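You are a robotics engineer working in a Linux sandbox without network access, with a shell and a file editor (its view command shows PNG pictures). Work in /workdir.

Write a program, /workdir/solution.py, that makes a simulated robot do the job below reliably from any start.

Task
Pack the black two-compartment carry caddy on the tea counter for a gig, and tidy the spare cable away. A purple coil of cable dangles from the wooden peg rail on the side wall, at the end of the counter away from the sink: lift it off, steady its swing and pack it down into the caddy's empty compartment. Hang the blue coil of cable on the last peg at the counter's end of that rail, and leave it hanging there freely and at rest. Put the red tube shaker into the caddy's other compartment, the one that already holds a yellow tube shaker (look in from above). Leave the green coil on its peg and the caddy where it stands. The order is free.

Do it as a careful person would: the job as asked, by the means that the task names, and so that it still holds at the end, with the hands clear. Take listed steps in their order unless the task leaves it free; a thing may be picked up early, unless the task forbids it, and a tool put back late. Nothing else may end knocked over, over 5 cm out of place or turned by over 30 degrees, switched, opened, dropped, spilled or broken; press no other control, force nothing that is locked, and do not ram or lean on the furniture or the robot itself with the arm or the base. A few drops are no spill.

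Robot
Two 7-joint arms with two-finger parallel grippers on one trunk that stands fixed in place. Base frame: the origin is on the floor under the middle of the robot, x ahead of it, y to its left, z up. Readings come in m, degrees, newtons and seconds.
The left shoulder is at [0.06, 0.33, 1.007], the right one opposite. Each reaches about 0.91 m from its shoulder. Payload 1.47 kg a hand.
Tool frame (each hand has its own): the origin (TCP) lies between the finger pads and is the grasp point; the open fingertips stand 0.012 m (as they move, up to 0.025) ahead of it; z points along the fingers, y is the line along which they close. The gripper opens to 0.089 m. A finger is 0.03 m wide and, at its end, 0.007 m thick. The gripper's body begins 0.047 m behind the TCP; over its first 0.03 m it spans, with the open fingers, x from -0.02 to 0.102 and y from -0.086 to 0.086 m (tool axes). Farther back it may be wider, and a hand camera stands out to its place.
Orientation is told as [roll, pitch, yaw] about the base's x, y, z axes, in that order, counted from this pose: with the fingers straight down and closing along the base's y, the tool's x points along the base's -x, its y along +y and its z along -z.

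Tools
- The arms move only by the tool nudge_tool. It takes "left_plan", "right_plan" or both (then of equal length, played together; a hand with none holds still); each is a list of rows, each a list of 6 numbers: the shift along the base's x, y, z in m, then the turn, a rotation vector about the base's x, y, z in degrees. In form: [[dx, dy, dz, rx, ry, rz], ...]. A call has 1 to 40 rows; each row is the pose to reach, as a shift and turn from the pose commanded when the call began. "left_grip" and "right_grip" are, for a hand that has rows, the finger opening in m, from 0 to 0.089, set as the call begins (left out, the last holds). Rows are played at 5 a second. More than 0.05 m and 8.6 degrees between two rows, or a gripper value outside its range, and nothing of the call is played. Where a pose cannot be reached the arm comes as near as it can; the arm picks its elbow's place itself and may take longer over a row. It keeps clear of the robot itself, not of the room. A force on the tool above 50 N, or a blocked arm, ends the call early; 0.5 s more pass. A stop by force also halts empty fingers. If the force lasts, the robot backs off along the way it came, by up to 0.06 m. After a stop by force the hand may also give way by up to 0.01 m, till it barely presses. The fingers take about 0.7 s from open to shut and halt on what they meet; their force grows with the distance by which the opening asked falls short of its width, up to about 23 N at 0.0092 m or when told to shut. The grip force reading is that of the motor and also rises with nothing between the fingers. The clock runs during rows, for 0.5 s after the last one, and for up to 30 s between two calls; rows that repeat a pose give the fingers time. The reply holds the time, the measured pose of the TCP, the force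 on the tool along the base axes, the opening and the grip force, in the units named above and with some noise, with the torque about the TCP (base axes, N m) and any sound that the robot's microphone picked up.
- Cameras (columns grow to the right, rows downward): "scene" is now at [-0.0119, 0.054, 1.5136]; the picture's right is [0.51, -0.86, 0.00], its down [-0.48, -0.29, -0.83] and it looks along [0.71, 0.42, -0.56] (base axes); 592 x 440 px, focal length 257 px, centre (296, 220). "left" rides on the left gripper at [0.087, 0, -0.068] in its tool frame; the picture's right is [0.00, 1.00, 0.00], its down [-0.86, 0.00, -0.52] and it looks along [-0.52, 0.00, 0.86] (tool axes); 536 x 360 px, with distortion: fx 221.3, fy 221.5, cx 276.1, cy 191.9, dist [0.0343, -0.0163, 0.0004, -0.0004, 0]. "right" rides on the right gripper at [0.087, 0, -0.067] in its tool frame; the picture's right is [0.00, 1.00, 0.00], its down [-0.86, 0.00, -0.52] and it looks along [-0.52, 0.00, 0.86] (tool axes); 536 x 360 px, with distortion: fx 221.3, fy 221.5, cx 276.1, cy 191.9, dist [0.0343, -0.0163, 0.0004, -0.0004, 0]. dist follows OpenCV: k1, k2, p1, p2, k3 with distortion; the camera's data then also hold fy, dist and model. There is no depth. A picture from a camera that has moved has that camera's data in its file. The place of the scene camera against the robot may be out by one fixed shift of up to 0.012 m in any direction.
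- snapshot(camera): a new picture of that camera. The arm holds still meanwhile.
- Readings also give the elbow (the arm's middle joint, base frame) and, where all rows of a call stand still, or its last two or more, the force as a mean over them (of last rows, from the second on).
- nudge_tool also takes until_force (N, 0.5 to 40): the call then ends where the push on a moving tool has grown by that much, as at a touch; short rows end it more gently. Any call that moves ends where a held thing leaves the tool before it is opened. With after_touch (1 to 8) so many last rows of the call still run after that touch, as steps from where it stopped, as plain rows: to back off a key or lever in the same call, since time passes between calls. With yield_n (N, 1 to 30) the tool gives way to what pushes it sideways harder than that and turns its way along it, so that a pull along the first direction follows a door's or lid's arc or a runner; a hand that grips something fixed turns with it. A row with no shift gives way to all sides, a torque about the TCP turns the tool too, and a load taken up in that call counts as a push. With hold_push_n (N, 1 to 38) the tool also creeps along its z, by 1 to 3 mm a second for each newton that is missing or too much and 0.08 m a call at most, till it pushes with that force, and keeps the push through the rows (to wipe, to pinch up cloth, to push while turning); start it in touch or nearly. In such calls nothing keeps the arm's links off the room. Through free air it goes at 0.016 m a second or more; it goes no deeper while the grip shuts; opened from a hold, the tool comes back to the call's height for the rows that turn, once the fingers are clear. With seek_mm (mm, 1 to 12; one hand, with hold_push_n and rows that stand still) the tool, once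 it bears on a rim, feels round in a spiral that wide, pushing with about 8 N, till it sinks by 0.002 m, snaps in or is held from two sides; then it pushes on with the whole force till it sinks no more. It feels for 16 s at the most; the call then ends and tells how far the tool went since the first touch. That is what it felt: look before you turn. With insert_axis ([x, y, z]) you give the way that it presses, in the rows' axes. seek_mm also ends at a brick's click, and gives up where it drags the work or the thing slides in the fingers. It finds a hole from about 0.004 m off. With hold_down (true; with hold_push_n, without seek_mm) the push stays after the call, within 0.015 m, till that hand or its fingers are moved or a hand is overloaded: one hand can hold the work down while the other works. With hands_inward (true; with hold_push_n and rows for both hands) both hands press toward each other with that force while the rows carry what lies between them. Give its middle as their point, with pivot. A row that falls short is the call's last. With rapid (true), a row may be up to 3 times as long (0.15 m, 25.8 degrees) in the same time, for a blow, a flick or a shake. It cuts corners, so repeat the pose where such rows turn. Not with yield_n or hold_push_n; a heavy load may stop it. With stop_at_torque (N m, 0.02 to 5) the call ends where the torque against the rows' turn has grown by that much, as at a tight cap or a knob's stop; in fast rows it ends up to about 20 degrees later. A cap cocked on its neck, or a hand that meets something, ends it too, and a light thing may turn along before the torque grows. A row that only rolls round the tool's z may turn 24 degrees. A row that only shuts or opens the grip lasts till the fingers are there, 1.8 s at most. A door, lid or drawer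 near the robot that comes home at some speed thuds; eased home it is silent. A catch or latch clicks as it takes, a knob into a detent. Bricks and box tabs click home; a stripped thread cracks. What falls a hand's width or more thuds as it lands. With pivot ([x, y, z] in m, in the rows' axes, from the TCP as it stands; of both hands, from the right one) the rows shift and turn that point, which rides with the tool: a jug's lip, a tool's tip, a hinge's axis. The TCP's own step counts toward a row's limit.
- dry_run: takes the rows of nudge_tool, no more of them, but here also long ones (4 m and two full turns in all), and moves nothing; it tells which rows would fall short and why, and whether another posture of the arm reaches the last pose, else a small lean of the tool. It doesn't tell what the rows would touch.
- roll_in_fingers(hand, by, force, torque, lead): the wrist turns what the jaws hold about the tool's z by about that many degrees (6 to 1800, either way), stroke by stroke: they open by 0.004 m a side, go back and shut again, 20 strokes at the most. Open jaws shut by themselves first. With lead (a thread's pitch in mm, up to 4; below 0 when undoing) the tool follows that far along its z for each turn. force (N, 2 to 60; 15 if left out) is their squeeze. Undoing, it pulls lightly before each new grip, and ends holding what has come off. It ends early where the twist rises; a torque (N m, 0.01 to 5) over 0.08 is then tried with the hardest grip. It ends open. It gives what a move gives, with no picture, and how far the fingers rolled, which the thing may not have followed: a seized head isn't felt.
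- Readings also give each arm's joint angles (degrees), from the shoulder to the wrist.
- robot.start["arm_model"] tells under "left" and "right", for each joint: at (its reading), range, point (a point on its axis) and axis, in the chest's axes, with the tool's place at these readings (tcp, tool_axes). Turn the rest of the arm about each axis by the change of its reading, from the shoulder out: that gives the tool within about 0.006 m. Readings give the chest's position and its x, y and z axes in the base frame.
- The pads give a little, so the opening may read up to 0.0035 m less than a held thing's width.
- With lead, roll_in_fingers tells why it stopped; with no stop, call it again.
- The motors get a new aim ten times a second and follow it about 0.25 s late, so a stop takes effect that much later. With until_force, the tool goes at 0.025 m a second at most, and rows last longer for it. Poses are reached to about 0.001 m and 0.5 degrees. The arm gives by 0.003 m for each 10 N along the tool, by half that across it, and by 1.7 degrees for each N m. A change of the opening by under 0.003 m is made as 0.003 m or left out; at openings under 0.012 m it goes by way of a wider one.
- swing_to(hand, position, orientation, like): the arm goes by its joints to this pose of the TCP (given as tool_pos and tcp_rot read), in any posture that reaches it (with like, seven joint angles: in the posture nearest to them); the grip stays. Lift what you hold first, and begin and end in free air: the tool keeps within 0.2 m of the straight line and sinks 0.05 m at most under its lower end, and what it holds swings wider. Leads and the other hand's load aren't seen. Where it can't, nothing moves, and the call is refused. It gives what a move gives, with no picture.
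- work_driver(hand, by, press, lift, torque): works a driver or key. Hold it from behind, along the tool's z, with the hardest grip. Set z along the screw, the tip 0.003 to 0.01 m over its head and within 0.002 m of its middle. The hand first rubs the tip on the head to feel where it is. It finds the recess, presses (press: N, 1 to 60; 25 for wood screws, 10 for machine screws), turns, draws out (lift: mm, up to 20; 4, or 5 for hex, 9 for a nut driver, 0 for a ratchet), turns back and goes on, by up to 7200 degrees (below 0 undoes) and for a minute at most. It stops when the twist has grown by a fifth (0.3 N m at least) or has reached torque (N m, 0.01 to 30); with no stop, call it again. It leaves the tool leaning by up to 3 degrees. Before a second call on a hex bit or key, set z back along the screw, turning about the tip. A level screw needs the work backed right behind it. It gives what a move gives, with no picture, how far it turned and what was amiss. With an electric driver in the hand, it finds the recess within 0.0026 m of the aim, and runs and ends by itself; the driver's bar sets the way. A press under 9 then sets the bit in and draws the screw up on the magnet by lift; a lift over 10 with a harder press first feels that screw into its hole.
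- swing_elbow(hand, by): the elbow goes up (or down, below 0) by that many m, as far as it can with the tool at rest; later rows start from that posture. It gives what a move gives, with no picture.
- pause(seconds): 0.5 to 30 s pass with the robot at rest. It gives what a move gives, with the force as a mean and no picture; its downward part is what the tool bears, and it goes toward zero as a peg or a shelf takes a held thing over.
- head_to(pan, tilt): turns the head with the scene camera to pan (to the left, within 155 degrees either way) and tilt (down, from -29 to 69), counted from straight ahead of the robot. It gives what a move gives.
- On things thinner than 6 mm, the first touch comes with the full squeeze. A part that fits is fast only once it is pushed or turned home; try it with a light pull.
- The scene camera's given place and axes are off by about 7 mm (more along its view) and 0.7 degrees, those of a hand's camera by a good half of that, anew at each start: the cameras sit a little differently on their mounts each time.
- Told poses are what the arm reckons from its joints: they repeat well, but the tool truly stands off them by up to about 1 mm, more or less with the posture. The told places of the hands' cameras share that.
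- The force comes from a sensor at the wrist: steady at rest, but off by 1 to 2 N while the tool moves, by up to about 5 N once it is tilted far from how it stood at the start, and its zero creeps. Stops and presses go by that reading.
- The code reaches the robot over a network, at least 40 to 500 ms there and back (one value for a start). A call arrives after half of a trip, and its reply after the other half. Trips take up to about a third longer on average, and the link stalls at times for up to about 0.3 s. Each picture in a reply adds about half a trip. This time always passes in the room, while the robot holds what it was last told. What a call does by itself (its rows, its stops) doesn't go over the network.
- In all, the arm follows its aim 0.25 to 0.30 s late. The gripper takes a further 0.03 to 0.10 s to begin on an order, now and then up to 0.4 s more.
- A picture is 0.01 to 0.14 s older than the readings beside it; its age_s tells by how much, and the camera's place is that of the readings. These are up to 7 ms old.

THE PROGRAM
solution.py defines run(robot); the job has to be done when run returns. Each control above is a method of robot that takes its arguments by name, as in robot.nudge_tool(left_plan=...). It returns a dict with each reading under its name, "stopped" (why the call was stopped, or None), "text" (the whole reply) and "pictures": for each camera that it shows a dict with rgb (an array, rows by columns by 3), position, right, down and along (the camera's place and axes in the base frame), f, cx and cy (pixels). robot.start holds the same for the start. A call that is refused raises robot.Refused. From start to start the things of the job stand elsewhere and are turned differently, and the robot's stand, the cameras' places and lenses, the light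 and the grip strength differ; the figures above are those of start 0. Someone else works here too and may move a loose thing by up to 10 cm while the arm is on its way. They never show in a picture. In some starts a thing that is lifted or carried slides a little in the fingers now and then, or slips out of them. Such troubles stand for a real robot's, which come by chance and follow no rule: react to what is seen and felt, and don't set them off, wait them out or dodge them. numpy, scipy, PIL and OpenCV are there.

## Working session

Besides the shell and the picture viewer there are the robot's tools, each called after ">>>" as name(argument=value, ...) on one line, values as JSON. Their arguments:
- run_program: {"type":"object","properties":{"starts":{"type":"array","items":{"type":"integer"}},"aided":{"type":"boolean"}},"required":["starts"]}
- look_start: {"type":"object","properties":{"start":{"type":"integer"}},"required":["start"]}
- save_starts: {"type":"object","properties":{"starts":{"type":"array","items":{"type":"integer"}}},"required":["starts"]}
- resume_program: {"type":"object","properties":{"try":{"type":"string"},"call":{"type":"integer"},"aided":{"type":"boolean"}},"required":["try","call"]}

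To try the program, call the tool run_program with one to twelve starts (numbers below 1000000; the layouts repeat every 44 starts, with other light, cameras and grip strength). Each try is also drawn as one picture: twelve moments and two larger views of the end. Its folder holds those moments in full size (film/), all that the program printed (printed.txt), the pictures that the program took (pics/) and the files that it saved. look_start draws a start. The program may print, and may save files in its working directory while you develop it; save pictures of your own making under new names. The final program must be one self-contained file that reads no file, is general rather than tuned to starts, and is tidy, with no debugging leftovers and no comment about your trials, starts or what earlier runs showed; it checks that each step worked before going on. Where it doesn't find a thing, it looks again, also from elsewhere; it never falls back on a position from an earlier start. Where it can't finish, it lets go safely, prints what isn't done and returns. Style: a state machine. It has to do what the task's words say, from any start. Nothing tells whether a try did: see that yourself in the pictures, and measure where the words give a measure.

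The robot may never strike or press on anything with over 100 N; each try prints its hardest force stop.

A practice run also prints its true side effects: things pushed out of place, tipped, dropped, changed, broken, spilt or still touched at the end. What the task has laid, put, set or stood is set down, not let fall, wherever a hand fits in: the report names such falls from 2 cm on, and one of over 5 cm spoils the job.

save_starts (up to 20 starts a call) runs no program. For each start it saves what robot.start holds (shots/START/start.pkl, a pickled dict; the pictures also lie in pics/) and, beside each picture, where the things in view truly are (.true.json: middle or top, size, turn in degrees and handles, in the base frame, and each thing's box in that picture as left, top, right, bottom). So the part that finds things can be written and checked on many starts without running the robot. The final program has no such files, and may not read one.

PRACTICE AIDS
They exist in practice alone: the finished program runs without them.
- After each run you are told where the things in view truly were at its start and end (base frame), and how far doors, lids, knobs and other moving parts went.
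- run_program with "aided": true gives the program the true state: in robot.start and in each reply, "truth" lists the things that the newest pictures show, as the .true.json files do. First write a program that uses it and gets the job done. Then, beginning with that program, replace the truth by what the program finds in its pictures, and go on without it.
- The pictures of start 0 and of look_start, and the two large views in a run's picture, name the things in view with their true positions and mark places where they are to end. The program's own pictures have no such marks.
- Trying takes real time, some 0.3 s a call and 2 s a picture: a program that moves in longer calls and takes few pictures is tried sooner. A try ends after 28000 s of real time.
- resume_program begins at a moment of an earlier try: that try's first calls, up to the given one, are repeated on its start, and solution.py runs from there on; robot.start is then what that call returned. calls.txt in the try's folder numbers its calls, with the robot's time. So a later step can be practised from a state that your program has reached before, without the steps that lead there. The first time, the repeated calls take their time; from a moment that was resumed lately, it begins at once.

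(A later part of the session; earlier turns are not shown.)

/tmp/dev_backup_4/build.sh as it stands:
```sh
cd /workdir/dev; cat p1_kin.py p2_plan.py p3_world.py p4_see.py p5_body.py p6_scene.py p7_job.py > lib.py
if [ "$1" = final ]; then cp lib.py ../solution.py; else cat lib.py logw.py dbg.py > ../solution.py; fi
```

```bash
cd /workdir; cat dev/p5_body.py dev/p6_scene.py
```

```text
# ------------------------------------------------------------------ moving

HANDS = ("left", "right")


class Stuck(Exception):
    """A step didn't work; the text tells what was seen or felt."""


class Body:
    """The robot's latest readings, and its simple moves."""

    def __init__(self, robot):
        self.robot, self.readings = robot, robot.start
        self.chest = pose(robot.start["chest position"], np.array(robot.start["chest axes"]).T)
        self.arms = {hand: Arm(hand, robot.start["arm_model"][hand], self.chest) for hand in HANDS}
        self.gains = {camera: white_balance(picture["rgb"]) for camera, picture in robot.start["pictures"].items()}
        self.cameras = {}
        for hand in HANDS:
            picture = robot.start["pictures"][hand]
            camera = pose(picture["position"], np.array([picture["right"], picture["down"], picture["along"]]).T)
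            self.cameras[hand] = np.linalg.inv(self.tool(hand)) @ camera

    def call(self, control, **arguments):
        try:
            self.readings = getattr(self.robot, control)(**arguments)
        except self.robot.Refused as refusal:
            raise Stuck(f"{control} was refused: {refusal}")
        stopped = self.readings["stopped"]
        for hand in HANDS:
            if "blocked" in (stopped or "") and hand in stopped:
                self.arms[hand].bumps.append(self.joints(hand))
        return stopped

    def tool(self, hand):
        rotation = Rotation.from_euler("xyz", self.readings[hand + "_tcp_rot"], degrees=True).as_matrix()
        return pose(self.readings[hand + "_tool_pos"], rotation @ TOOL_DOWN)

    def joints(self, hand):
        return np.array(self.readings[hand + "_joint angles"], float)

    def opening(self, hand):
        return float(np.clip(self.readings[hand + "_opening"], 0, MAX_OPENING))

    def force(self, hand):
        return np.array(self.readings[hand + "_ft_force"], float)

    def balls(self, hand, arm_margin, hand_margin):
        arm, shape = self.arms[hand], hand_balls(self.opening(hand))
        centres = np.concatenate([arm_centres(arm, arm.links(self.joints(hand)))[0], apply(self.tool(hand), shape[:, :3])])
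        return np.column_stack([centres, np.concatenate([ARM_BALLS[:, 4] + arm_margin, shape[:, 3] + hand_margin])])

    def view(self, camera, picture=None):
        picture = picture or self.robot.snapshot(camera=camera)["pictures"][camera]
        return View(camera, picture, self.gains[camera], np.concatenate([self.balls(hand, 0.012, 0.004) for hand in HANDS]))

    def face(self, point):
        """Turns the head to a point."""
        x, y, z = point - np.array(self.robot.start["pictures"]["scene"]["position"]) * Z
        self.call("head_to", pan=float(np.clip(np.degrees(np.arctan2(y, x)), -150, 150)),
                  tilt=float(np.clip(np.degrees(np.arctan2(-z, np.hypot(x, y))), -25, 65)))

    def move(self, hand, target, step=0.025, **options):
        """A straight move that starts and ends softly; gives why it was stopped, if it was."""
        shift, spin = difference(self.tool(hand), target)
        length = max(np.linalg.norm(shift) / step, np.linalg.norm(spin) / min(200 * step, 5.5))
        if length > 36:
            halfway = between(self.tool(hand), target, np.linalg.norm(shift) / 1.5 + 1e-6, np.linalg.norm(spin) / 1.5 + 1e-6)[0]
            return self.move(hand, halfway, step, **options) or self.move(hand, target, step, **options)
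        count = int(np.ceil(length)) + 2
        speeds = np.minimum(np.minimum(np.arange(count), np.arange(count)[::-1]) + 1, 3)
        rows = np.outer(np.cumsum(speeds) / speeds.sum(), np.concatenate([shift, spin]))
        return self.call("nudge_tool", **{hand + "_plan": rows.tolist()}, **options)

    def grip(self, hand, opening):
        self.call("nudge_tool", **{hand + "_plan": [[0.0] * 6] * 4, hand + "_grip": float(opening)})

    def travel(self, hand, choices, obstacles, load=()):
        """Takes the hand to the start of one of the ways; gives that way up to where the fingers work, and the rest."""
        shape = np.concatenate([hand_balls(self.opening(hand)), np.reshape(load, (-1, 4))])
        planner, escapes = Planner(self.arms[hand], obstacles, shape), 0
        if not np.isfinite(planner.price(choices, 500)):
            raise Stuck(f"the {hand} arm can't work there")
        for _ in range(8):
            steps, which = planner.route(self.joints(hand), choices) or (None, None)
            if steps is None:
                out, escapes = planner.escape(self.joints(hand)), escapes + 1
                if out is None or escapes > 2 or self.move(hand, out, until_force=10):
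                    raise Stuck(f"the {hand} arm has no free way there")
                continue
            while steps:
                step = steps.pop(0)
                if isinstance(step, float):
                    stopped = self.call("swing_elbow", hand=hand, by=step + 0.003 * float(np.sign(step)))
                else:
                    stopped = self.move(hand, step)
                if stopped:
                    raise Stuck(stopped)
                if not planner.holds(self.joints(hand), steps, choices.ways[which]):
                    break
            else:
                return np.split(choices.ways[which], [choices.work + 1])
        raise Stuck(f"the {hand} arm doesn't take the postures that were planned")


# ---------------------------------------------------- what is known of the room

LEVEL = (0.012, 0.012, 0, 0, 0, 0)


def alike(a, b):
    """Whether two poses of a round thing are nearly the same."""
    return np.linalg.norm(a[:3, 3] - b[:3, 3]) < 0.03 and abs(a[:3, 2] @ b[:3, 2]) > 0.95


class Scene:
    """Where the room and the things in it were last seen; None stands for not found."""

    def __init__(self, room):
        self.room = room
        self.caddy = self.machine = self.kettle = self.yellow = None
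        self.caddy_by_head = None   # where the head's camera, with its own error, sees the caddy
        self.things = {"purple": None, "blue": None, "red": None}
        self.shapes = {name: coil_shape(name) for name in COILS}
        self.shapes.update(red=shaker_shape("red", True), yellow=shaker_shape("yellow", False), machine=machine_shape(),
                           kettle=kettle_shape(), caddy=caddy_shape(0.012), rough_caddy=caddy_shape(0.03))

    def prepare(self, views):
        machine = [] if self.machine is None else [box(self.machine, *corners) for corners in MACHINE_BLOCKS]
        caddy = [] if self.caddy is None else caddy_boxes(self.caddy) + [box(self.caddy, [*-CADDY_FOOT, -0.001], [*CADDY_FOOT, 0])]
        for view in views:
            view.set_scene(self.room, machine, caddy)
        return views

    def on_counter(self, step, x=(0.13, 0.66), y=(-0.8, 0.05), turns=(0,), own=np.eye(4)):
        """Poses all over a part of the counter's top."""
        return np.array([self.room @ pose([*spot, COUNTER_TOP], turn(Z, degrees)) @ own
                         for spot in grid((*x, step), (*y, step)) for degrees in turns])

    def find_fixtures(self, views):
        """Finds the coffee machine, the kettle, the caddy and the yellow shaker in it."""
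        self.prepare(views)
        for name in ("machine", "kettle"):
            found = search(views, self.shapes[name], self.on_counter(0.025, x=(0.4, 0.66)), LEVEL)
            if found.fit > 0.1 and found.shown > 0.2:
                setattr(self, name, found.pose)
        self.find_caddy(views)

    def find_caddy(self, views):
        guesses = self.on_counter(0.04, x=(0.16, 0.6), y=(-0.85, -0.05), turns=range(0, 180, 15))
        found = search(views, self.shapes["rough_caddy"], guesses, (0.02, 0.02, 0, 0, 0, 6), 3)
        for spread in ((0.008, 0.008, 0, 0, 0, 4), (0.005, 0.005, 0, 0, 0, 1.5)):
            found = refine(views, self.shapes["caddy"], found.pose, spread)
        self.caddy = self.yellow = self.caddy_by_head = None
        if found.fit < 0.4 or found.shown < 0.5:
            return
        self.caddy = found.pose
        self.prepare(views)
        guesses = np.array([self.caddy @ pose([x, y, CADDY_FLOOR + SHAKER_HALF])
                            for x, y in grid((-0.09, 0.091, 0.015), (-0.135, 0.136, 0.015)) if abs(x) > 0.025])
        found = search(views, self.shapes["yellow"], guesses, (0.008, 0.008, 0, 0, 0, 0))
        across = apply(np.linalg.inv(self.caddy), found.pose[:3, 3])[0]
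        if found.fit > 0.1 and 0.02 < abs(across) < CADDY_RIM[0]:
            self.yellow = found.pose
            self.caddy = self.caddy @ pose(rotation=turn(Z, 0 if across > 0 else 180))

    def follow_caddy(self, view):
        """Moves the caddy along if the head's view shows it elsewhere than the last one did."""
        before = self.caddy_by_head
        if self.yellow is None:
            return
        found = refine(self.prepare([view]), self.shapes["rough_caddy"], self.caddy if before is None else before, (0.05, 0.05, 0, 0, 0, 8))
        if found.fit < 0.45 or found.shown < 0.7:
            return
        if before is not None:
            shift, spin = difference(before, found.pose)
            print("   caddy", np.round(1000 * shift), np.round(spin[2]), round(found.fit, 2), round(found.shown, 2))
            if np.linalg.norm(shift) < 0.02 and np.linalg.norm(spin) < 6:
                return
            self.caddy, self.yellow = (found.pose @ np.linalg.inv(before) @ place for place in (self.caddy, self.yellow))
        self.caddy_by_head = found.pose

    def rests(self, name):
        """The ways in which a thing can rest: for each, guesses at its pose and how far they may be off."""
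        if name == "red":
            lying = pose(SHAKER_RADIUS * Z, frame(X, Z))
            return [(self.on_counter(0.02, own=pose(SHAKER_HALF * Z)), LEVEL),
                    (self.on_counter(0.03, turns=range(0, 360, 30), own=lying), (0, 0.015, 0.015, 12, 0, 0))]
        hung = np.array([self.room @ pose([0, y, HUNG_HEIGHT], frame(Y, Z)) for y in (0.04, 0.015, -0.01, -0.035)])
        rests = [(self.on_counter(0.02, own=pose(COIL_HALF_THICK * Z, frame(-Z, X))), LEVEL), (hung, (0.005, 0.008, 0.01, 1, 1, 0))]
        if self.caddy is not None:
            packed = [self.caddy @ pose(rotation=turn(Z, degrees)) @ leaning(foot, top, along) for degrees in (0, 180)
                      for foot, top in ((0.085, 0.02), (0.06, 0.02), (0.025, 0.16), (0.06, 0.148), (0.088, 0.13))
                      for along in (-0.06, -0.03, 0, 0.03, 0.06)]
            rests.append((np.array(packed), (0.004, 0.012, 0.012, 4, 4, 0)))
        return rests

    def locate(self, name, views):
        """The best sighting of a loose thing, or None."""
        shape = self.shapes[name]
        found = [search(views, shape, guesses, spread) for guesses, spread in self.rests(name)]
        best = max(found, key=lambda sighting: sighting.score * (1 if sighting is found[0] else 0.8))
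        balls, walls = thing_balls(name, best.pose), Obstacles([] if self.caddy is None else caddy_boxes(self.caddy))
        return best if best.fit > 0.1 and best.shown > 0.25 and walls.gap(balls[None, :, :3], balls[:, 3])[0] > -0.018 else None

    def update(self, views, names, focus=None):
        """Takes over where the views show these things; forgets those that are plainly gone from their place.

        A thing that the views aren't aimed at stays where it was, unless they show that it has left that place.
        """
        self.prepare(views)
        for name in names:
            old = self.things[name]
            was = None if old is None else Sighting(views, self.shapes[name], old)
            missed = was is None or (was.shown > 0.25 and was.fit < -0.15)
            if missed or name == focus:
                found = self.locate(name, views)
                if found and (missed or (found.shown > 0.5 and (alike(old, found.pose) or was.fit < 0.5 * found.fit))):
                    self.things[name] = found.pose
                elif missed and was and was.shown > 0.5:
                    self.things[name] = None

    def hangs(self, name):
        """Whether a coil hangs on the last peg."""
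        if name not in COILS or self.things[name] is None:
            return False
        place = np.linalg.inv(self.room) @ self.things[name]
        x, y, z = place[:3, 3]
        return abs(x) < 0.045 and PEG_TIP[1] < y < SIDE_WALL and abs(z - HUNG_HEIGHT) < 0.035 and abs(place[2, 2]) < 0.3

    def is_done(self, name):
        if name == "blue":
            return self.hangs(name)
        if self.things[name] is None or self.yellow is None:
            return False
        x, y, z = (np.linalg.inv(self.caddy) @ self.things[name])[:3, 3]
        across = x if name == "red" else -x
        return 0.01 < across < CADDY_RIM[0] and abs(y) < CADDY_RIM[1] and z < (0.085 if name == "red" else 0.115)

    def obstacles(self, others, without=None, counter=True):
        """All that is to be kept clear of; where something hasn't been found, all of its part of the counter."""
        boxes, balls = furniture(self.room, counter) + others.boxes, [others.balls]
        if self.caddy is None:
            boxes.append(box(self.room, [0.06, -0.85, 0.9], [BACK_WALL, SIDE_WALL, 1.15]))
        else:
            boxes += caddy_boxes(self.caddy)
        if self.machine is None or self.kettle is None:
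            boxes.append(box(self.room, [0.44, -0.85, 0.9], [BACK_WALL, SIDE_WALL, 1.16]))
        for place, make in ((self.machine, machine_boxes), (self.kettle, kettle_boxes), (self.yellow, shaker_boxes)):
            boxes += [] if place is None else make(place)
        for name, place in self.things.items():
            if name != without and place is not None:
                if name in COILS:
                    balls.append(thing_balls(name, place))
                else:
                    boxes += shaker_boxes(place)
        if without != "purple" and self.things["purple"] is None:
            boxes.append(box(self.room, [-0.105, 0.02, 1.19], [0.105, SIDE_WALL, 1.41]))
        return Obstacles(boxes, np.concatenate(balls), others.leeway)

    def free_places(self, name, obstacles, origin, shoulder):
        """Where on the bare counter a thing from origin can be set down in easy reach, and what each place costs."""
        own = pose(COIL_HALF_THICK * Z, frame(-Z, X)) if name in COILS else pose(SHAKER_HALF * Z)
        edge = COIL_RADIUS + 0.005 if name in COILS else 0.07
        places = self.on_counter(0.025, x=(COUNTER_FRONT + edge, 0.45), y=(SINK_Y[1] + edge, COUNTER_Y[1] - edge), own=own)
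        balls, middles = thing_balls(name, np.eye(4)), places[:, :3, 3]
        costs = (tightness(obstacles.gap(carried(places, balls), balls[:, 3]), 0.008, 0.08) + 2 * np.linalg.norm(middles - origin, axis=1)
                 + 12 * np.maximum(np.abs(np.linalg.norm(middles - shoulder, axis=1) - 0.48) - 0.12, 0))
        best = [i for i in peaks(middles, -costs, 8, 0.04) if np.isfinite(costs[i])]
        return places[best], costs[best] - costs.min(where=np.isfinite(costs), initial=9)

    def shaker_places(self):
        """Where the red shaker can stand in the yellow one's compartment, and what each place costs.

        The places a little above the floor are for where the hand doesn't fit in any deeper.
        """
        spots = np.array([[x, y, z] for x in (0.055, 0.065, 0.073, 0.08) for y in np.linspace(-0.126, 0.126, 13) for z in (0, 0.014, 0.028, 0.04)])
        places = np.array([self.caddy @ pose(spot + (CADDY_FLOOR + SHAKER_HALF) * Z) for spot in spots])
        apart = np.linalg.norm(places[:, :2, 3] - self.yellow[:2, 3], axis=1)
        costs = (15 * np.abs(spots[:, 0] - 0.062) + 0.15 * (np.abs(spots[:, 1]) > 0.11) + 90 * spots[:, 2]
                 + tightness(apart - 0.05, 0.02, 0.1))
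        return places[np.isfinite(costs)], costs[np.isfinite(costs)]
```

```bash
cd /workdir; sed -n 1,270p dev/p7_job.py
```

```text
# ------------------------------------------------------- the state machine

GOALS = {"purple": "the purple coil isn't packed in the caddy's empty compartment",
         "blue": "the blue coil doesn't hang on the last peg",
         "red": "the red shaker isn't in the yellow shaker's compartment"}
WIDTHS = {"purple": (0.012, 0.042), "blue": (0.012, 0.042), "red": (0.036, 0.056)}
MOST_TRIES, MOST_TROUBLES = 16, 30
LEEWAYS = (0, 0, 0.003, 0.006)      # by how much the margins are cut as the search for a way grows more thorough

# Outlooks in the room's frame: the point to look at, the direction to look from, and the distance.
OVER_THE_END = ([0.32, -0.14, 0.95], [-0.45, -0.1, 1], 0.4)
BEFORE_THE_RAIL = ([0, 0.04, HUNG_HEIGHT], [-0.1, -1, 0.2], 0.33)
FURTHER_OUTLOOKS = [([0.35, -0.6, 0.95], [-0.4, -0.4, 1], 0.42), ([0.35, -0.2, 0.95], [-0.8, 0.3, 1], 0.36)]


class Job:
    """Each state is a method that does one step, checks it, and gives the next state."""

    def __init__(self, robot):
        self.body = Body(robot)
        self.scene = None
        self.views = [self.body.view(camera, picture) for camera, picture in robot.start["pictures"].items()]
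        self.hand = None            # the hand at work
        self.name = None            # the thing at work
        self.grasp = None           # the tool's pose in that thing's frame
        self.sequel = ()            # postures in which the arm can bring the thing to its place
        self.failures = {name: [] for name in GOALS}     # tool poses in which taking or placing a thing went wrong
        self.pinches = 0            # how often the fingers had a poor hold on it
        self.looks = None           # its pose in the tool's frame as the hand's camera, with its own error, sees it
        self.effort = 0             # how hard ways are searched for
        self.holding = False
        self.laden = 0.0            # the upward force on the tool while it bore the thing above its place
        self.aside = None           # the hand for which the thing is set down within easy reach; None: it goes to its goal
        self.way_in = self.way_out = None
        self.tries = dict.fromkeys(GOALS, 0)
        self.setbacks = 0           # troubles since the thing at work was taken
        self.troubles = 0
        self.inspected = False

    def run(self):
        state = self.orient
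        while state:
            try:
                state = state()
            except Stuck as trouble:
                print(f"{state.__name__} ({self.name}): {trouble}")
                self.troubles += 1
                state = self.recover if self.troubles < MOST_TROUBLES else self.give_up

    # ---- helpers

    def work_zone(self):
        return Obstacles([box(self.scene.room, [-0.15, -0.7, 0.85], [0.55, SIDE_WALL, 1.55])])

    def in_the_way(self, hand):
        balls = self.body.balls(hand, 0, 0)
        return self.work_zone().gap(balls[None, :, :3], balls[:, 3])[0] < 0

    def obstacles(self, hand, without=None, counter=True, parked=False):
        """What this hand has to keep clear of; with parked, as it will be once the other arm is out of the way."""
        other = HANDS[hand == "left"]
        balls = () if parked and self.in_the_way(other) else self.body.balls(other, 0.02, 0.02)
        return self.scene.obstacles(Obstacles(trunk(self.body.chest), balls, LEEWAYS[self.effort]), without, counter)

    def planner(self, hand, without=None, counter=True):
        return Planner(self.body.arms[hand], self.obstacles(hand, without, counter, True), hand_balls(COIL_OPENING), self.effort > 0)

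    def go(self, job, without=None, load=()):
        """Takes the hand at work to the start of one of the job's ways, with no more effort than that needs."""
        try:
            for self.effort in range(len(LEEWAYS)):
                choices = job(self.hand, self.grasp)
                if self.planner(self.hand, without).price(choices, 500) < 3 + 3 * self.effort:
                    break
            self.way_in, self.way_out = self.body.travel(self.hand, choices, self.obstacles(self.hand, without), load)
        finally:
            self.effort = 0

    def employ(self, hand):
        """Makes this hand the one at work, and parks the other if it is in the way."""
        other, self.hand = HANDS[hand == "left"], hand
        if self.in_the_way(other):
            obstacles = self.obstacles(other)
            try:
                self.body.travel(other, parkings(Planner(self.body.arms[other], obstacles, ()), self.work_zone()), obstacles)
            except Stuck as trouble:
                print(f"parking the {other} arm: {trouble}")

    def look_from(self, target, towards, distance):
        """Views of a place in the room from a hand's camera, if one can get there, and from the head."""
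        room, offers = self.scene.room, []
        across = np.cross(towards, X if abs(towards[2]) > 0.7 else Z)
        for hand in HANDS:
            planner = self.planner(hand)
            choices = vantages(planner, self.body.cameras[hand], apply(room, target), room[:3, :3] @ towards,
                               room[:3, :3] @ across, distance)
            offers.append((planner.price(choices) + np.linalg.norm(planner.arm.shoulder - apply(room, [0.2, -0.2, 1.1]))
                           + 0.5 * (self.hand not in (None, hand)), hand, choices))
        price, hand, choices = min(offers, key=lambda offer: offer[0])
        views = []
        if np.isfinite(price):
            self.employ(hand)
            self.body.travel(hand, choices, self.obstacles(hand))
            if self.body.opening(hand) < MAX_OPENING - 0.01:
                self.body.grip(hand, MAX_OPENING)
            views.append(self.body.view(hand))
        self.body.face(apply(room, [0.2, -0.25, 1.1]))
        return views + [self.body.view("scene")]

    def over_the_caddy(self):
        middle = [0.25, -0.45, 0.97]
        if self.scene.caddy is not None:
            middle = apply(np.linalg.inv(self.scene.room) @ self.scene.caddy, 0.06 * Z)
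        return middle, [-0.15, 0, 1], 0.42

    def grasps(self, final):
        """The grasps that may be tried on the thing at work, the better ones first, and what each costs.

        A shaker fits into the caddy only in a steep grasp at its top; the others serve to bring it nearer.
        """
        if self.name in COILS:
            lead = 0.0105 if abs(self.scene.things[self.name][2, 2]) > 0.9 else 0.02
            grasps = [(coil_grasp(tilt, flip, lead), 0.003 * abs(tilt)) for tilt in range(-45, 46, 15) for flip in (1, -1)]
        else:
            tilts, holds = (0, 10, 20, 30, 45), [(0.03, 0, 0), (0.018, 0, 0.25), (0.005, 0, 0.7)]
            if not final:
                tilts += (55, 65, 75, 88)
                holds += [(0.06, 0, 0.1), (0.02, 0.01, 0.7), (0.008, 0.01, 1.0)]
            grasps = [(shaker_grasp(tilt, flip, depth, short), 0.004 * tilt + cost)
                      for tilt in tilts for flip in (1, -1)[:1 + bool(tilt)] for depth, short, cost in holds
                      if depth * np.cos(np.radians(tilt)) + SHAKER_RADIUS * np.sin(np.radians(tilt)) - short < 0.04]
        return sorted(((grasp, cost + self.blindness(grasp)) for grasp, cost in grasps), key=lambda offer: offer[1])

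    def blindness(self, grasp):
        """What it costs if the hand's camera sees the held coil edge on, or the held shaker end on."""
        x, y, z = (grasp @ self.body.cameras["left"])[:3, 3]
        return 0.5 * ramp(-z, 0.06, 0.01) if self.name in COILS else 0.3 * ramp(np.hypot(x, y), 0.06, 0.03)

    def takings(self, hand, grasp):
        thing = self.scene.things[self.name]
        if self.scene.hangs(self.name):
            choices = unhooking(self.planner(hand, self.name), self.scene.room, thing, grasp)
        else:
            choices = lifting(self.planner(hand, self.name, False), self.name, thing, grasp)
        choices.sequel = self.sequel
        return choices.shun(self.failures[self.name])

    def landings(self, hand, grasp, aside):
        scene, planner = self.scene, self.planner(hand, self.name, not aside)
        if aside:
            origin = (self.body.tool(hand) if self.holding else scene.things[self.name])[:3, 3]
            places, costs = scene.free_places(self.name, planner.obstacles, origin, self.body.arms[aside].shoulder)
            options = [setting(planner, self.name, places, costs, grasp)]
            if self.holding and self.name in COILS and not any(scene.hangs(name) for name in COILS):
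                options.append(hanging(planner, scene.room, grasp))
            choices = Choices([(option.ways, option.costs) for option in options], 2)
        elif self.name == "blue":
            choices = hanging(planner, scene.room, grasp)
        elif self.name == "purple":
            choices = packing(planner, scene.caddy, grasp)
        else:
            choices = stowing(planner, *scene.shaker_places(), grasp)
        return choices.shun(self.failures[self.name])

    def best_offer(self, *jobs, final=True):
        """The cost, the hand and the grasp with which all the jobs (hand and grasp to choices) are best done."""
        best = np.inf, None, None
        for hand in sorted(HANDS, key=lambda hand: hand != self.hand):
            planner = self.planner(hand, self.name)
            for grasp, cost in self.grasps(final):
                cost += 0.5 * (hand != self.hand)
                for job in jobs:
                    cost += planner.price(job(hand, grasp)) if cost + 0.15 < best[0] else np.inf
                if cost < best[0]:
                    best = cost, hand, grasp
        return best

    def best_course(self):
        """A hand and a grasp; and, if the thing had better be brought nearer first, the hand that is to take it from there."""
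        to_goal = partial(self.landings, aside=None)
        cost, hand, grasp = self.best_offer(self.takings, to_goal)
        print("   plan", self.name, hand, round(cost, 2), self.effort)
        if cost > 2:
            least, placer, _ = self.best_offer(to_goal)
            if least + 1 < cost:
                detour, *first = self.best_offer(self.takings, partial(self.landings, aside=placer), final=False)
                print("   detour", round(least, 2), round(detour, 2), first[0], placer)
                if least + min(detour, 1 + 0.3 * detour) + 0.3 * self.tries[self.name] + 0.7 < cost:
                    return *first, placer
        return hand, grasp, None

    def has_hold(self):
        return within(self.body.opening(self.hand), WIDTHS[self.name])

    def move(self, target, step=0.02, force=8):
        """A short move near things that must not meet any before its last few millimetres."""
        stopped = self.body.move(self.hand, target, step, until_force=force)
        if stopped and np.linalg.norm(difference(self.body.tool(self.hand), target)[0]) > 0.005:
            raise Stuck(stopped)

    def back_out(self):
        """Opens the fingers and leaves the thing by the way they came, to try another way."""
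        self.failures[self.name].append(self.way_in[-1])
        self.body.grip(self.hand, COIL_OPENING if self.name in COILS else SHAKER_OPENING)
        for target in self.way_in[-2::-1]:
            self.body.move(self.hand, target, 0.015)

    def draw_back(self, way):
        """Takes the open hand out; a coil whose weight comes along on a finger is stood down again before it goes on."""
        body, hand, snags = self.body, self.hand, 0
        while way:
            height = body.tool(hand)[2, 3]
            self.move(way.pop(0), 0.012)
            print("   out", round(body.force(hand)[2] - self.laden, 1), body.opening(hand))
            if self.name in COILS and body.force(hand)[2] < self.laden + 0.45 * COIL_WEIGHT and snags < 4:
                here, snags = body.tool(hand), snags + 1
                body.move(hand, shifted(here, (min(height - here[2, 3], 0) - 0.008) * Z), 0.005, until_force=5)
                way = [moved(body.tool(hand)[None], back=back)[0] for back in (0.035, 0.07)]

    def look_in_hand(self, expected):
        """The pose in the tool's frame, near the expected one, in which the hand's camera sees the held thing; or None."""
        view, tool = self.scene.prepare([self.body.view(self.hand)])[0], self.body.tool(self.hand)
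        found = trace_coil(view, self.name, tool @ expected) if self.name in COILS else trace_shaker(view, tool @ expected, tool)
        return None if found is None else np.linalg.inv(tool) @ found

    def has_slid(self):
        """Looks whether the thing has moved in the fingers, and corrects the grasp if so."""
        before = np.linalg.inv(self.grasp) if self.looks is None else self.looks
        after = self.look_in_hand(before)
        if after is None:
            print("   in hand: not seen")
            return False
        shift, spin = difference(before, after)
        print("   in hand", np.round(1000 * shift), np.round(spin))
        if np.linalg.norm(shift) < (0.014 if self.name in COILS else 0.009) and np.linalg.norm(spin) < 9:
            return False
        self.grasp, self.looks = self.grasp @ before @ np.linalg.inv(after), after
        return True

    # ---- states

    def orient(self):
        """Finds the room from where the robot stands, turning the head if the first pictures don't do."""
        room, share = find_room(self.views)
        for pan in (0, 45, -45, 90, -90):
            if share > 0.5:
                break
            self.body.call("head_to", pan=pan, tilt=30)
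            self.views.append(self.body.view("scene"))
            room, share = find_room(self.views)
        if share < 0.4:
            print("the counter and the peg rail weren't found")
            return self.finish
        self.scene = Scene(room)
        return self.survey

    def survey(self):
        """Looks over the counter and into the caddy from above, and from further places while something is missing."""
        scene = self.scene
        views = self.look_from(*OVER_THE_END)
        scene.room = find_room(self.views + views, scene.room)[0]
        scene.find_caddy(scene.prepare(self.views + views))
        outlook = self.over_the_caddy()
        scene.caddy = scene.yellow = None
        views += self.look_from(*outlook)
        for towards in ([-0.3, 0.6, 1], [-0.3, -0.6, 1], [-0.7, 0, 1], None):
            scene.room = find_room(self.views + views, scene.room)[0]
            scene.find_fixtures(views)
```

```bash
cd /workdir; sed -n 271,520p dev/p7_job.py; cat dev/dbg.py dev/logw.py
```

```text
            if scene.yellow is not None or towards is None:
                break
            views += self.look_from(self.over_the_caddy()[0], towards, 0.4)
        scene.update(views, GOALS)
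        for view in views:
            if view.camera == "scene":
                scene.follow_caddy(view)
        self.views += views
        return self.choose

    def search(self):
        """Looks for the thing at work from several places."""
        outlooks = [OVER_THE_END, self.over_the_caddy(), *FURTHER_OUTLOOKS]
        if self.name in COILS:
            outlooks.insert(0 if self.name == "purple" else 2, BEFORE_THE_RAIL)
        views = []
        self.tries[self.name] += 1
        for outlook in outlooks:
            views += self.look_from(*outlook)
            self.scene.update(views, [self.name])
            if self.scene.things[self.name] is not None:
                return self.choose
        print(f"the {self.name} thing wasn't found")
        self.tries[self.name] = MOST_TRIES
        return self.choose

    def choose(self):
        """Takes up the next part of the job that is open and can be done."""
        scene = self.scene
        for name in GOALS:
            blocked = scene.hangs("purple") if name == "blue" else scene.yellow is None
            if not scene.is_done(name) and not blocked and self.tries[name] < MOST_TRIES:
                self.name, self.inspected = name, False
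                return self.search if scene.things[name] is None else self.plan
        self.name = None
        return self.finish if self.inspected else self.inspect

    def plan(self):
        """Chooses a hand and a grasp, searching harder while there is none."""
        self.tries[self.name] += 1
        self.sequel, self.pinches = (), 0
        for self.effort in range(3):
            hand, grasp, self.aside = self.best_course()
            if hand:
                postures, _, costs = self.planner(hand, self.name).entries(self.landings(hand, grasp, self.aside), 200)
                self.grasp, self.sequel, self.effort = grasp, postures[costs < costs.min(initial=99) + 0.6], 0
                self.employ(hand)
                return self.approach
        print(f"no arm reaches the {self.name} thing with a grasp that is of use")
        self.effort = 0
        self.tries[self.name] += MOST_TRIES // 3
        if self.tries[self.name] < MOST_TRIES:
            self.scene.things[self.name] = None
        return self.choose

    def approach(self):
        """Goes in front of the thing and looks again, until it is seen where the way leads."""
        body, hand, scene = self.body, self.hand, self.scene
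        body.grip(hand, COIL_OPENING if self.name in COILS else SHAKER_OPENING)
        for tolerance in (0.004, 0.006, 0.01, 0.013):
            before = scene.things[self.name]
            self.go(self.takings)
            scene.update([body.view(hand)], GOALS, self.name)
            after = scene.things[self.name]
            if after is None or not alike(before, after):
                print("   approach: moved", after is not None and np.round(1000 * (after - before)[:3, 3]))
                return self.choose
            shift = after[:3, 3] - before[:3, 3]
            print("   approach", np.round(1000 * shift))
            if np.linalg.norm(shift) < tolerance:
                self.way_in, self.way_out = moved(self.way_in, shift), moved(self.way_out, shift)
                return self.take
        raise Stuck("the thing isn't seen twice in the same place")

    def take(self):
        """Brings the fingers round the thing, shuts them and lifts it clear; a poor pinch is tried anew further along."""
        body, hand, thing = self.body, self.hand, self.scene.things[self.name]
        try:
            for target in self.way_in[1:]:
                self.move(target, 0.012, 4)
            there = Sighting(self.scene.prepare([body.view(hand)]), self.scene.shapes[self.name], thing)
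            print("   there", round(there.fit, 2), round(there.shown, 2))
            if there.fit < -0.3:
                raise Stuck("the thing isn't seen between the fingers")
            body.grip(hand, 0)
            print("   width", body.opening(hand))
            if not self.has_hold():
                raise Stuck(f"the fingers shut to {body.opening(hand):.3f} m")
        except Stuck:
            self.back_out()
            raise
        if self.name in COILS and not self.scene.hangs(self.name) and self.pinches < 3 and body.opening(hand) > COIL_SEATED:
            self.pinches += 1
            self.back_out()
            return self.approach
        if self.name == "red":
            meant = self.way_in[-1] @ np.linalg.inv(self.grasp)
            axes = frame(thing[:3, 2] * np.sign(thing[:3, 2] @ meant[:3, 2]), meant[:3, 0])
            self.grasp = np.linalg.inv(pose(thing[:3, 3], axes)) @ self.way_in[-1]
            self.grasp[:3, 3] -= self.grasp[:3, 1] * (self.grasp[:3, 1] @ self.grasp[:3, 3])
        self.looks = self.look_in_hand(np.linalg.inv(self.grasp))
        self.holding, self.setbacks, self.scene.things[self.name] = True, 0, None
        for target in self.way_out:
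            self.move(target, 0.012, 15)
        return self.steady

    def steady(self):
        """Holds still until the load is quiet, and checks that it is in the fingers."""
        for _ in range(5):
            before = self.body.force(self.hand)
            self.body.call("pause", seconds=1.0)
            if np.linalg.norm(self.body.force(self.hand) - before) < 0.6:
                break
        if not self.has_hold():
            raise Stuck("the fingers are empty after the lift")
        if self.has_slid() and self.name == "red" and not self.setbacks and (np.abs(self.grasp[:3, 3]) > SHAKER_HELD).any():
            return self.put_back
        if self.name != "blue":
            self.scene.follow_caddy(self.body.view("scene"))
        return self.carry

    def put_back(self):
        """Returns a shaker that has nearly slid out of the fingers to where it was, so that it can be taken anew."""
        rise = (COUNTER_TOP - underside(self.name, self.way_in[-1] @ np.linalg.inv(self.grasp))) * Z
        way = moved(self.way_in, rise)
        self.way_in = np.array([self.body.tool(self.hand), shifted(way[-1], 0.015 * Z), way[-1]])
        self.way_out, self.aside = way[-2::-1], self.hand
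        return self.lower

    def carry(self):
        """Takes the thing above its place, and looks again how it lies in the fingers."""
        for _ in range(4):
            self.go(partial(self.landings, aside=self.aside), self.name, thing_balls(self.name, np.linalg.inv(self.grasp)))
            if not self.has_hold():
                raise Stuck("the fingers are empty after the carry")
            if not self.has_slid():
                break
        return self.lower

    def lower(self):
        """Brings the thing down until its place bears it, or as far as the hand fits in."""
        body, hand, seat = self.body, self.hand, self.way_in[-1]
        short, self.laden = 0, body.force(hand)[2]
        if self.name != "blue" and not self.aside:
            short = underside(self.name, seat @ np.linalg.inv(self.grasp)) - COUNTER_TOP - CADDY_FLOOR
        lowest, passed = seat[2, 3] - (0.025 if short < 0.007 else 0), [self.way_in[0]]
        try:
            for target in self.way_in[1:-1]:
                stopped = body.move(hand, target, 0.015, until_force=4)
                if np.linalg.norm(difference(body.tool(hand), target)[0]) > 0.012:
                    raise Stuck(stopped or "the arm falls short of the place")
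                passed.append(target)
            last = np.inf
            for _ in range(3):
                here = body.tool(hand)
                touched = body.move(hand, shifted(here, (lowest - here[2, 3]) * Z), 0.005, until_force=3)
                above = body.tool(hand)[2, 3] - seat[2, 3]
                print("   lower", bool(touched), round(above, 4), round(short, 3), body.force(hand))
                if not self.has_hold():
                    raise Stuck("the fingers are empty on the way down")
                if not touched and short < 0.007:
                    raise Stuck("nothing bears the thing where its place was seen")
                if above < 0.008 or (above < 0.03 and above + short < 0.045 and last - above < 0.003):
                    return self.release
                last = above
            raise Stuck(f"the thing is stopped {above:.3f} m above its place")
        except Stuck:
            self.failures[self.name].append(seat)
            for target in passed[::-1]:
                body.move(hand, target, 0.015)
            raise

    def release(self):
        """Lets go, draws back, and looks where the thing has come to rest."""
        body, hand, scene = self.body, self.hand, self.scene
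        place = scene.things[self.name] = body.tool(hand) @ np.linalg.inv(self.grasp)
        if self.name != "blue" and not self.aside:
            scene.things[self.name] = shifted(place, (COUNTER_TOP + CADDY_FLOOR - underside(self.name, place)) * Z)
        offset = body.tool(hand)[:3, 3] - self.way_in[-1, :3, 3]
        way = np.array([body.tool(hand)] + [shifted(target, offset * 0.5 ** i) for i, target in enumerate(self.way_out)])
        least = max(COIL_RELEASE, body.opening(hand) + 0.016) if self.name in COILS else SHAKER_RELEASE
        obstacles = self.obstacles(hand, self.name, False)
        body.grip(hand, max((opening for opening in least + np.arange(0, 0.021, 0.004)
                             if obstacles.gap_along(way[None], hand_balls(opening))[0] > 0.006), default=least))
        self.holding = False
        self.draw_back(list(way[1:]))
        for _ in range(5):
            before = scene.things[self.name]
            body.call("pause", seconds=1.3)
            scene.update([body.view(hand)], [self.name], self.name)
            after = scene.things[self.name]
            print("   rest", after is not None and np.round(1000 * (after - before)[:3, 3]), scene.is_done(self.name))
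            if after is None or np.linalg.norm((after - before)[:3, 3]) < 0.003:
                break
        return self.choose

    def recover(self):
        """After trouble: goes on with what is still held, else looks afresh where things are."""
        if self.scene is None or self.hand is None:
            return self.orient if self.scene is None else self.survey
        if self.holding and self.has_hold():
            self.tries[self.name] += 1
            self.setbacks += 1
            if self.setbacks % 2 == 0:
                self.aside = None if self.aside else self.hand
            return self.steady if self.setbacks < 8 else self.give_up
        self.holding = False
        if self.scene.caddy is None:
            return self.survey
        self.body.call("pause", seconds=2.0)
        self.scene.update([self.body.view(self.hand), self.body.view("scene")], GOALS, self.name)
        return self.choose

    def inspect(self):
        """Looks at the result from above the caddy, which also takes the hand clear of everything."""
        self.inspected = True
        views = self.look_from(*self.over_the_caddy())
        self.scene.follow_caddy(views[-1])
        self.scene.update(views, GOALS)
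        return self.choose

    def give_up(self):
        """Sets a held thing straight down where something bears it, lets go, and lifts the hand away."""
        body, hand = self.body, self.hand
        try:
            if self.holding and self.has_hold():
                here = body.tool(hand)
                if not body.move(hand, shifted(here, (COUNTER_TOP - here[2, 3]) * Z), 0.01, until_force=4):
                    raise Stuck("nothing bears the thing, so it stays in the hand")
                body.grip(hand, min(body.opening(hand) + 0.02, MAX_OPENING))
            if hand:
                body.move(hand, moved(body.tool(hand)[None], 0.02 * Z, back=0.08)[0], until_force=10)
        except Stuck as trouble:
            print(f"letting go: {trouble}")
        return self.finish

    def finish(self):
        """Tells what isn't done."""
        missing = [text for name, text in GOALS.items() if self.scene is None or not self.scene.is_done(name)]
        print("not done: " + "; ".join(missing) if missing else "done")


def run(robot):
    Job(robot).run()


_run = run
def run(robot):
    import time, traceback, builtins, copy, pickle, resource, faulthandler
    global print
    trace = open('trace.txt', 'w')
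    def print(*a):
        s = ' '.join(str(x) for x in a); trace.write(s + '\n'); trace.flush()
        if not s.startswith((' ', '[')): shown.append(s[:110])
    shown = []; faulthandler.enable(trace)
    robot = Logger(robot); job = Job(robot); states = []
    def wrap_state(n):
        f = getattr(job, n)
        def g():
            states.append((n, len(robot.log), job.name, job.hand, job.grasp, job.scene and {k: copy.copy(getattr(job.scene, k)) for k in ('room','caddy','machine','kettle','yellow','things')}, (job.way_in, job.way_out), job.aside))
            print('[%s t=%.0f call %d]' % (n, job.body.readings['t'], len(robot.log)) + ' cpu %.0f mem %d' % (time.process_time(), resource.getrusage(0).ru_maxrss / 1024) * (n in ('carry', 'finish', 'choose')))
            if n == 'carry': pickle.dump((robot.start, robot.log, states), open('log.pkl', 'wb'))
            return f()
        g.__name__ = n; setattr(job, n, g)
    for n in STATES: wrap_state(n)
    try: job.run()
    except BaseException: print('  ' + traceback.format_exc()); print('CRASH')
    lean = [l for n, k, r in robot.log for l in r.get('text', '').split('\n') if 'leant' in l]
    if lean: shown.insert(0, 'LEANT x%d %s' % (len(lean), lean[0]))
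    builtins.print(' | '.join(shown[:3] + ['..%d..' % len(shown)] * (len(shown) > 4) + shown[3:][-1:]))
    pickle.dump((robot.start, robot.log, states), open('log.pkl', 'wb'))
STATES = [n for n in ('orient','survey','search','choose','plan','approach','take','steady','carry','lower','release','recover','inspect','give_up','finish','drag') if hasattr(Job, n)]


class Logger:
    def __init__(s, robot):
        s.r = robot; s.start = robot.start; s.Refused = robot.Refused; s.log = []
    def __getattr__(s, n):
        def f(**k):
            r = getattr(s.r, n)(**k); s.log.append((n, k, r)); return r
        return f
    def save(s):
        import pickle; pickle.dump((s.start, s.log), open('log.pkl', 'wb'))
```

```bash
cd /workdir/dev; sed -i "s/'steady','carry'/'steady','put_back','carry'/" dbg.py; sh build.sh; cat lay.py | head -40; cat dl.py | head -80
```

```text
from dl import *
import glob,os
def layout(s):
    R=true_room(s); D={'room':R}; L=[]
    for f in glob.glob(f'/workdir/shots/{s}/pics/*.true.json'):
        j=json.load(open(f)); L+=j if isinstance(j,list) else j.get('things',j.get('truth',[]))
    for f in glob.glob('/workdir/runs/*_start*/log.pkl'):
        if int(f.split('_start')[1].split('/')[0])%44==s and int(f.split('/')[3][:3])>=10:
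            st,log=pickle.load(open(f,'rb'))[:2]
            for n,k,r in log[:14]: L+=r.get('truth',[])
    for t in L:
        c=t.get('centre'); n=t['name']
        if n=='carry caddy': D.setdefault('caddy',pose(np.array(c)*[1,1,0]+0.91*Z,turn(Z,t['yaw']-90)))
        if n=='coffee machine pod lever': D.setdefault('machine',pose(np.array(c)*[1,1,0]+0.91*Z+0.093*R[:3,0],R[:3,:3]))
        if n=='coffee machine': D.setdefault('machine',pose(np.array(c)*[1,1,0]+0.91*Z,R[:3,:3]))
        if n=='kettle switch': D.setdefault('kettle',pose(np.array(c)*[1,1,0]+0.91*Z+R[:3,:3]@[0.098,0.052,0],R[:3,:3]))
        if n=='tube shaker': D.setdefault('red' if c[2]==0.97 else 'yellow',pose(c))
        if n=='coiled cable' and t['tilt']<10: D.setdefault('blue',pose(c,frame(-Z,X)))
    D['purple']=R@pose([0,0.041,1.297],frame(Y,Z))
    return D
if __name__=='__main__':
  A={}
  for s in ALL:
    D=A[s]=layout(s); I=np.linalg.inv(D['room']); f=lambda k:(np.round(100*(I@D[k])[:2,3]).astype(int) if k in D else '-')
    print(s,np.round(stand_in(D['room']),2),*[f(k) for k in('caddy','yellow','machine','kettle','red','blue')])
  pickle.dump(A,open('layouts.pkl','wb'))
from lib import *
import lib,pickle,json,sys,time
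from viz import room as true_room_
from mont import montage
ALL=[x for x in range(44) if x!=41]
def true_room(s):
    R,o=true_room_(s); return pose(o,R)
def robot_balls(st,r):
    chest=pose(st['chest position'],np.array(st['chest axes']).T); B=[]
    for h in('left','right'):
        a=Arm(h,st['arm_model'][h],chest); L=a.links(r[h+'_joint angles']); hb=hand_balls(r[h+'_opening'])
        T=pose(r[h+'_tool_pos'],Rotation.from_euler('xyz',r[h+'_tcp_rot'],degrees=True).as_matrix()@TOOL_DOWN)
        B+=[np.c_[arm_centres(a,L)[0],ARM_BALLS[:,4]+0.012],np.c_[carried(T[None],hb)[0],hb[:,3]+0.004]]
    return np.concatenate(B)
def start_views(s,cams=('scene','left','right')):
    st=pickle.load(open(f'/workdir/shots/{s}/start.pkl','rb')); B=robot_balls(st,st)
    V=[View(c,st['pictures'][c],white_balance(st['pictures'][c]['rgb']),B) for c in cams]
    for v,c in zip(V,cams): v.rgb=st['pictures'][c]['rgb']
    return V
def err(T,E):
    d=np.linalg.inv(T)@E; return np.r_[d[:3,3]*1000,np.degrees(np.arctan2(d[1,0],d[0,0]))]
def mismatch(v,room):
    W,H=v.size; u,w=np.meshgrid(np.arange(W,dtype=float),np.arange(H,dtype=float)); rays=v.rays(u,w).reshape(-1,3)
    a,b=room_surfaces(v.position,rays.T,stand_in(room)[None]); lab=(a+2*b).reshape(H,W)
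    im=cv2.undistort(v.rgb,v.lens,np.array([0.0343,-0.0163,0,0,0])*(v.trust==1))[...,::-1].copy(); im=(255*(im/255)**0.7).astype(np.uint8)
    wood,teal=v.maps['wood']*v.free,v.maps['teal']*v.free
    im[((lab==1)&(wood<-0.3))|((lab==2)&(teal<-0.3))]=(255,0,255); im[((lab!=1)&(wood>0.3))|((lab!=2)&(teal>0.3))]=(0,255,0)
    im[v.free<0.5]//=3
    return im
def run_views(folder):
    st,log=pickle.load(open(folder+'/log.pkl','rb'))[:2]; last=st; out=[]
    for n,k,r in log:
        if 'left_tool_pos' in r: last=r
        if n=='snapshot':
            c=k['camera']; v=View(c,r['pictures'][c],white_balance(st['pictures'][c]['rgb']),robot_balls(st,last)); v.rgb=r['pictures'][c]['rgb']; v.truth=r.get('truth'); v.cam=c; v.read=last; out.append(v)
    return out
def truths(folder,s):
    st,log=pickle.load(open(folder+'/log.pkl','rb'))[:2]; R=true_room(s); D={}
    L=list(st.get('truth',[]))
    for n,k,r in log: L+=r.get('truth',[])
    return truth_poses(L,R)
def truth_poses(L,R):
    D={}
    for t in L:
        c=t.get('centre'); n=t['name']
        if n=='carry caddy': D.setdefault('caddy',pose(np.array(c)*[1,1,0]+0.91*Z,turn(Z,t['yaw']-90)))
        if n=='coffee machine pod lever': D.setdefault('machine',pose(np.array(c)*[1,1,0]+0.91*Z+0.093*R[:3,0],R[:3,:3]))
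        if n=='kettle base': D['kettle']=pose(np.array(c)*[1,1,0]+0.91*Z,R[:3,:3])
        if n=='kettle lid': D.setdefault('kettle',pose(np.array(c)*[1,1,0]+0.91*Z,R[:3,:3]))
        if n=='kettle switch_': D.setdefault('kettle',pose(np.array(c)*[1,1,0]+0.91*Z+R[:3,:3]@[0.098,0.052,0],R[:3,:3]))
        if n=='tube shaker': D.setdefault('red' if c[2]==0.97 else 'yellow',pose(c))
        if n=='coiled cable' and t['tilt']<10: D.setdefault('blue',pose(c))
    D['purple']=R@pose([0,0.041,1.297],frame(Y,Z))
    return D
class Replay:
    class Refused(Exception): pass
def job_at(folder,call,state=None):
    """A Job as it stood at the last state entry with that call number."""
    st,log,states=pickle.load(open(folder+'/log.pkl','rb'))
    s=[s for s in states if s[1]==call and state in (None,s[0])][-1]
    r=Replay(); r.start=st; J=Job(r)
    for n,k,rep in log[:call]:
        if 'left_tool_pos' in rep: J.body.readings=rep
    J.scene=Scene(s[5]['room']); J.scene.__dict__.update(s[5]); J.name,J.hand,J.grasp=s[2:5]
    if len(s)>7: (J.way_in,J.way_out),J.aside=s[6:8]
    return J,log
def view_at(folder,call):
    st,log=pickle.load(open(folder+'/log.pkl','rb'))[:2]; last=st
    for n,k,r in log[:call]:
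        if 'left_tool_pos' in r: last=r
    c=k['camera']; v=View(c,r['pictures'][c],white_balance(st['pictures'][c]['rgb']),robot_balls(st,last)); v.rgb=r['pictures'][c]['rgb']; v.truth=r.get('truth'); v.cam=c; v.read=last
    return v
def sheet(folder,calls,out='/tmp/m.png',cols=3,scale=0.75):
    st,log=pickle.load(open(folder+'/log.pkl','rb'))[:2]; ims=[]
    for c in calls:
        n,k,r=log[c-1]; im=cv2.resize(np.ascontiguousarray(r['pictures'][k['camera']]['rgb'][...,::-1]),(int(536*scale),int(360*scale)),interpolation=cv2.INTER_AREA)
        cv2.putText(im,str(c),(4,14),0,0.5,(0,255,255)); ims.append(im)
    ims+=[0*ims[0]]*(-len(ims)%cols); cv2.imwrite(out,np.vstack([np.hstack(ims[i:i+cols]) for i in range(0,len(ims),cols)]))
np.set_printoptions(precision=3,suppress=True,linewidth=170)
def true_job(s,folder=None,caddy=None):
```

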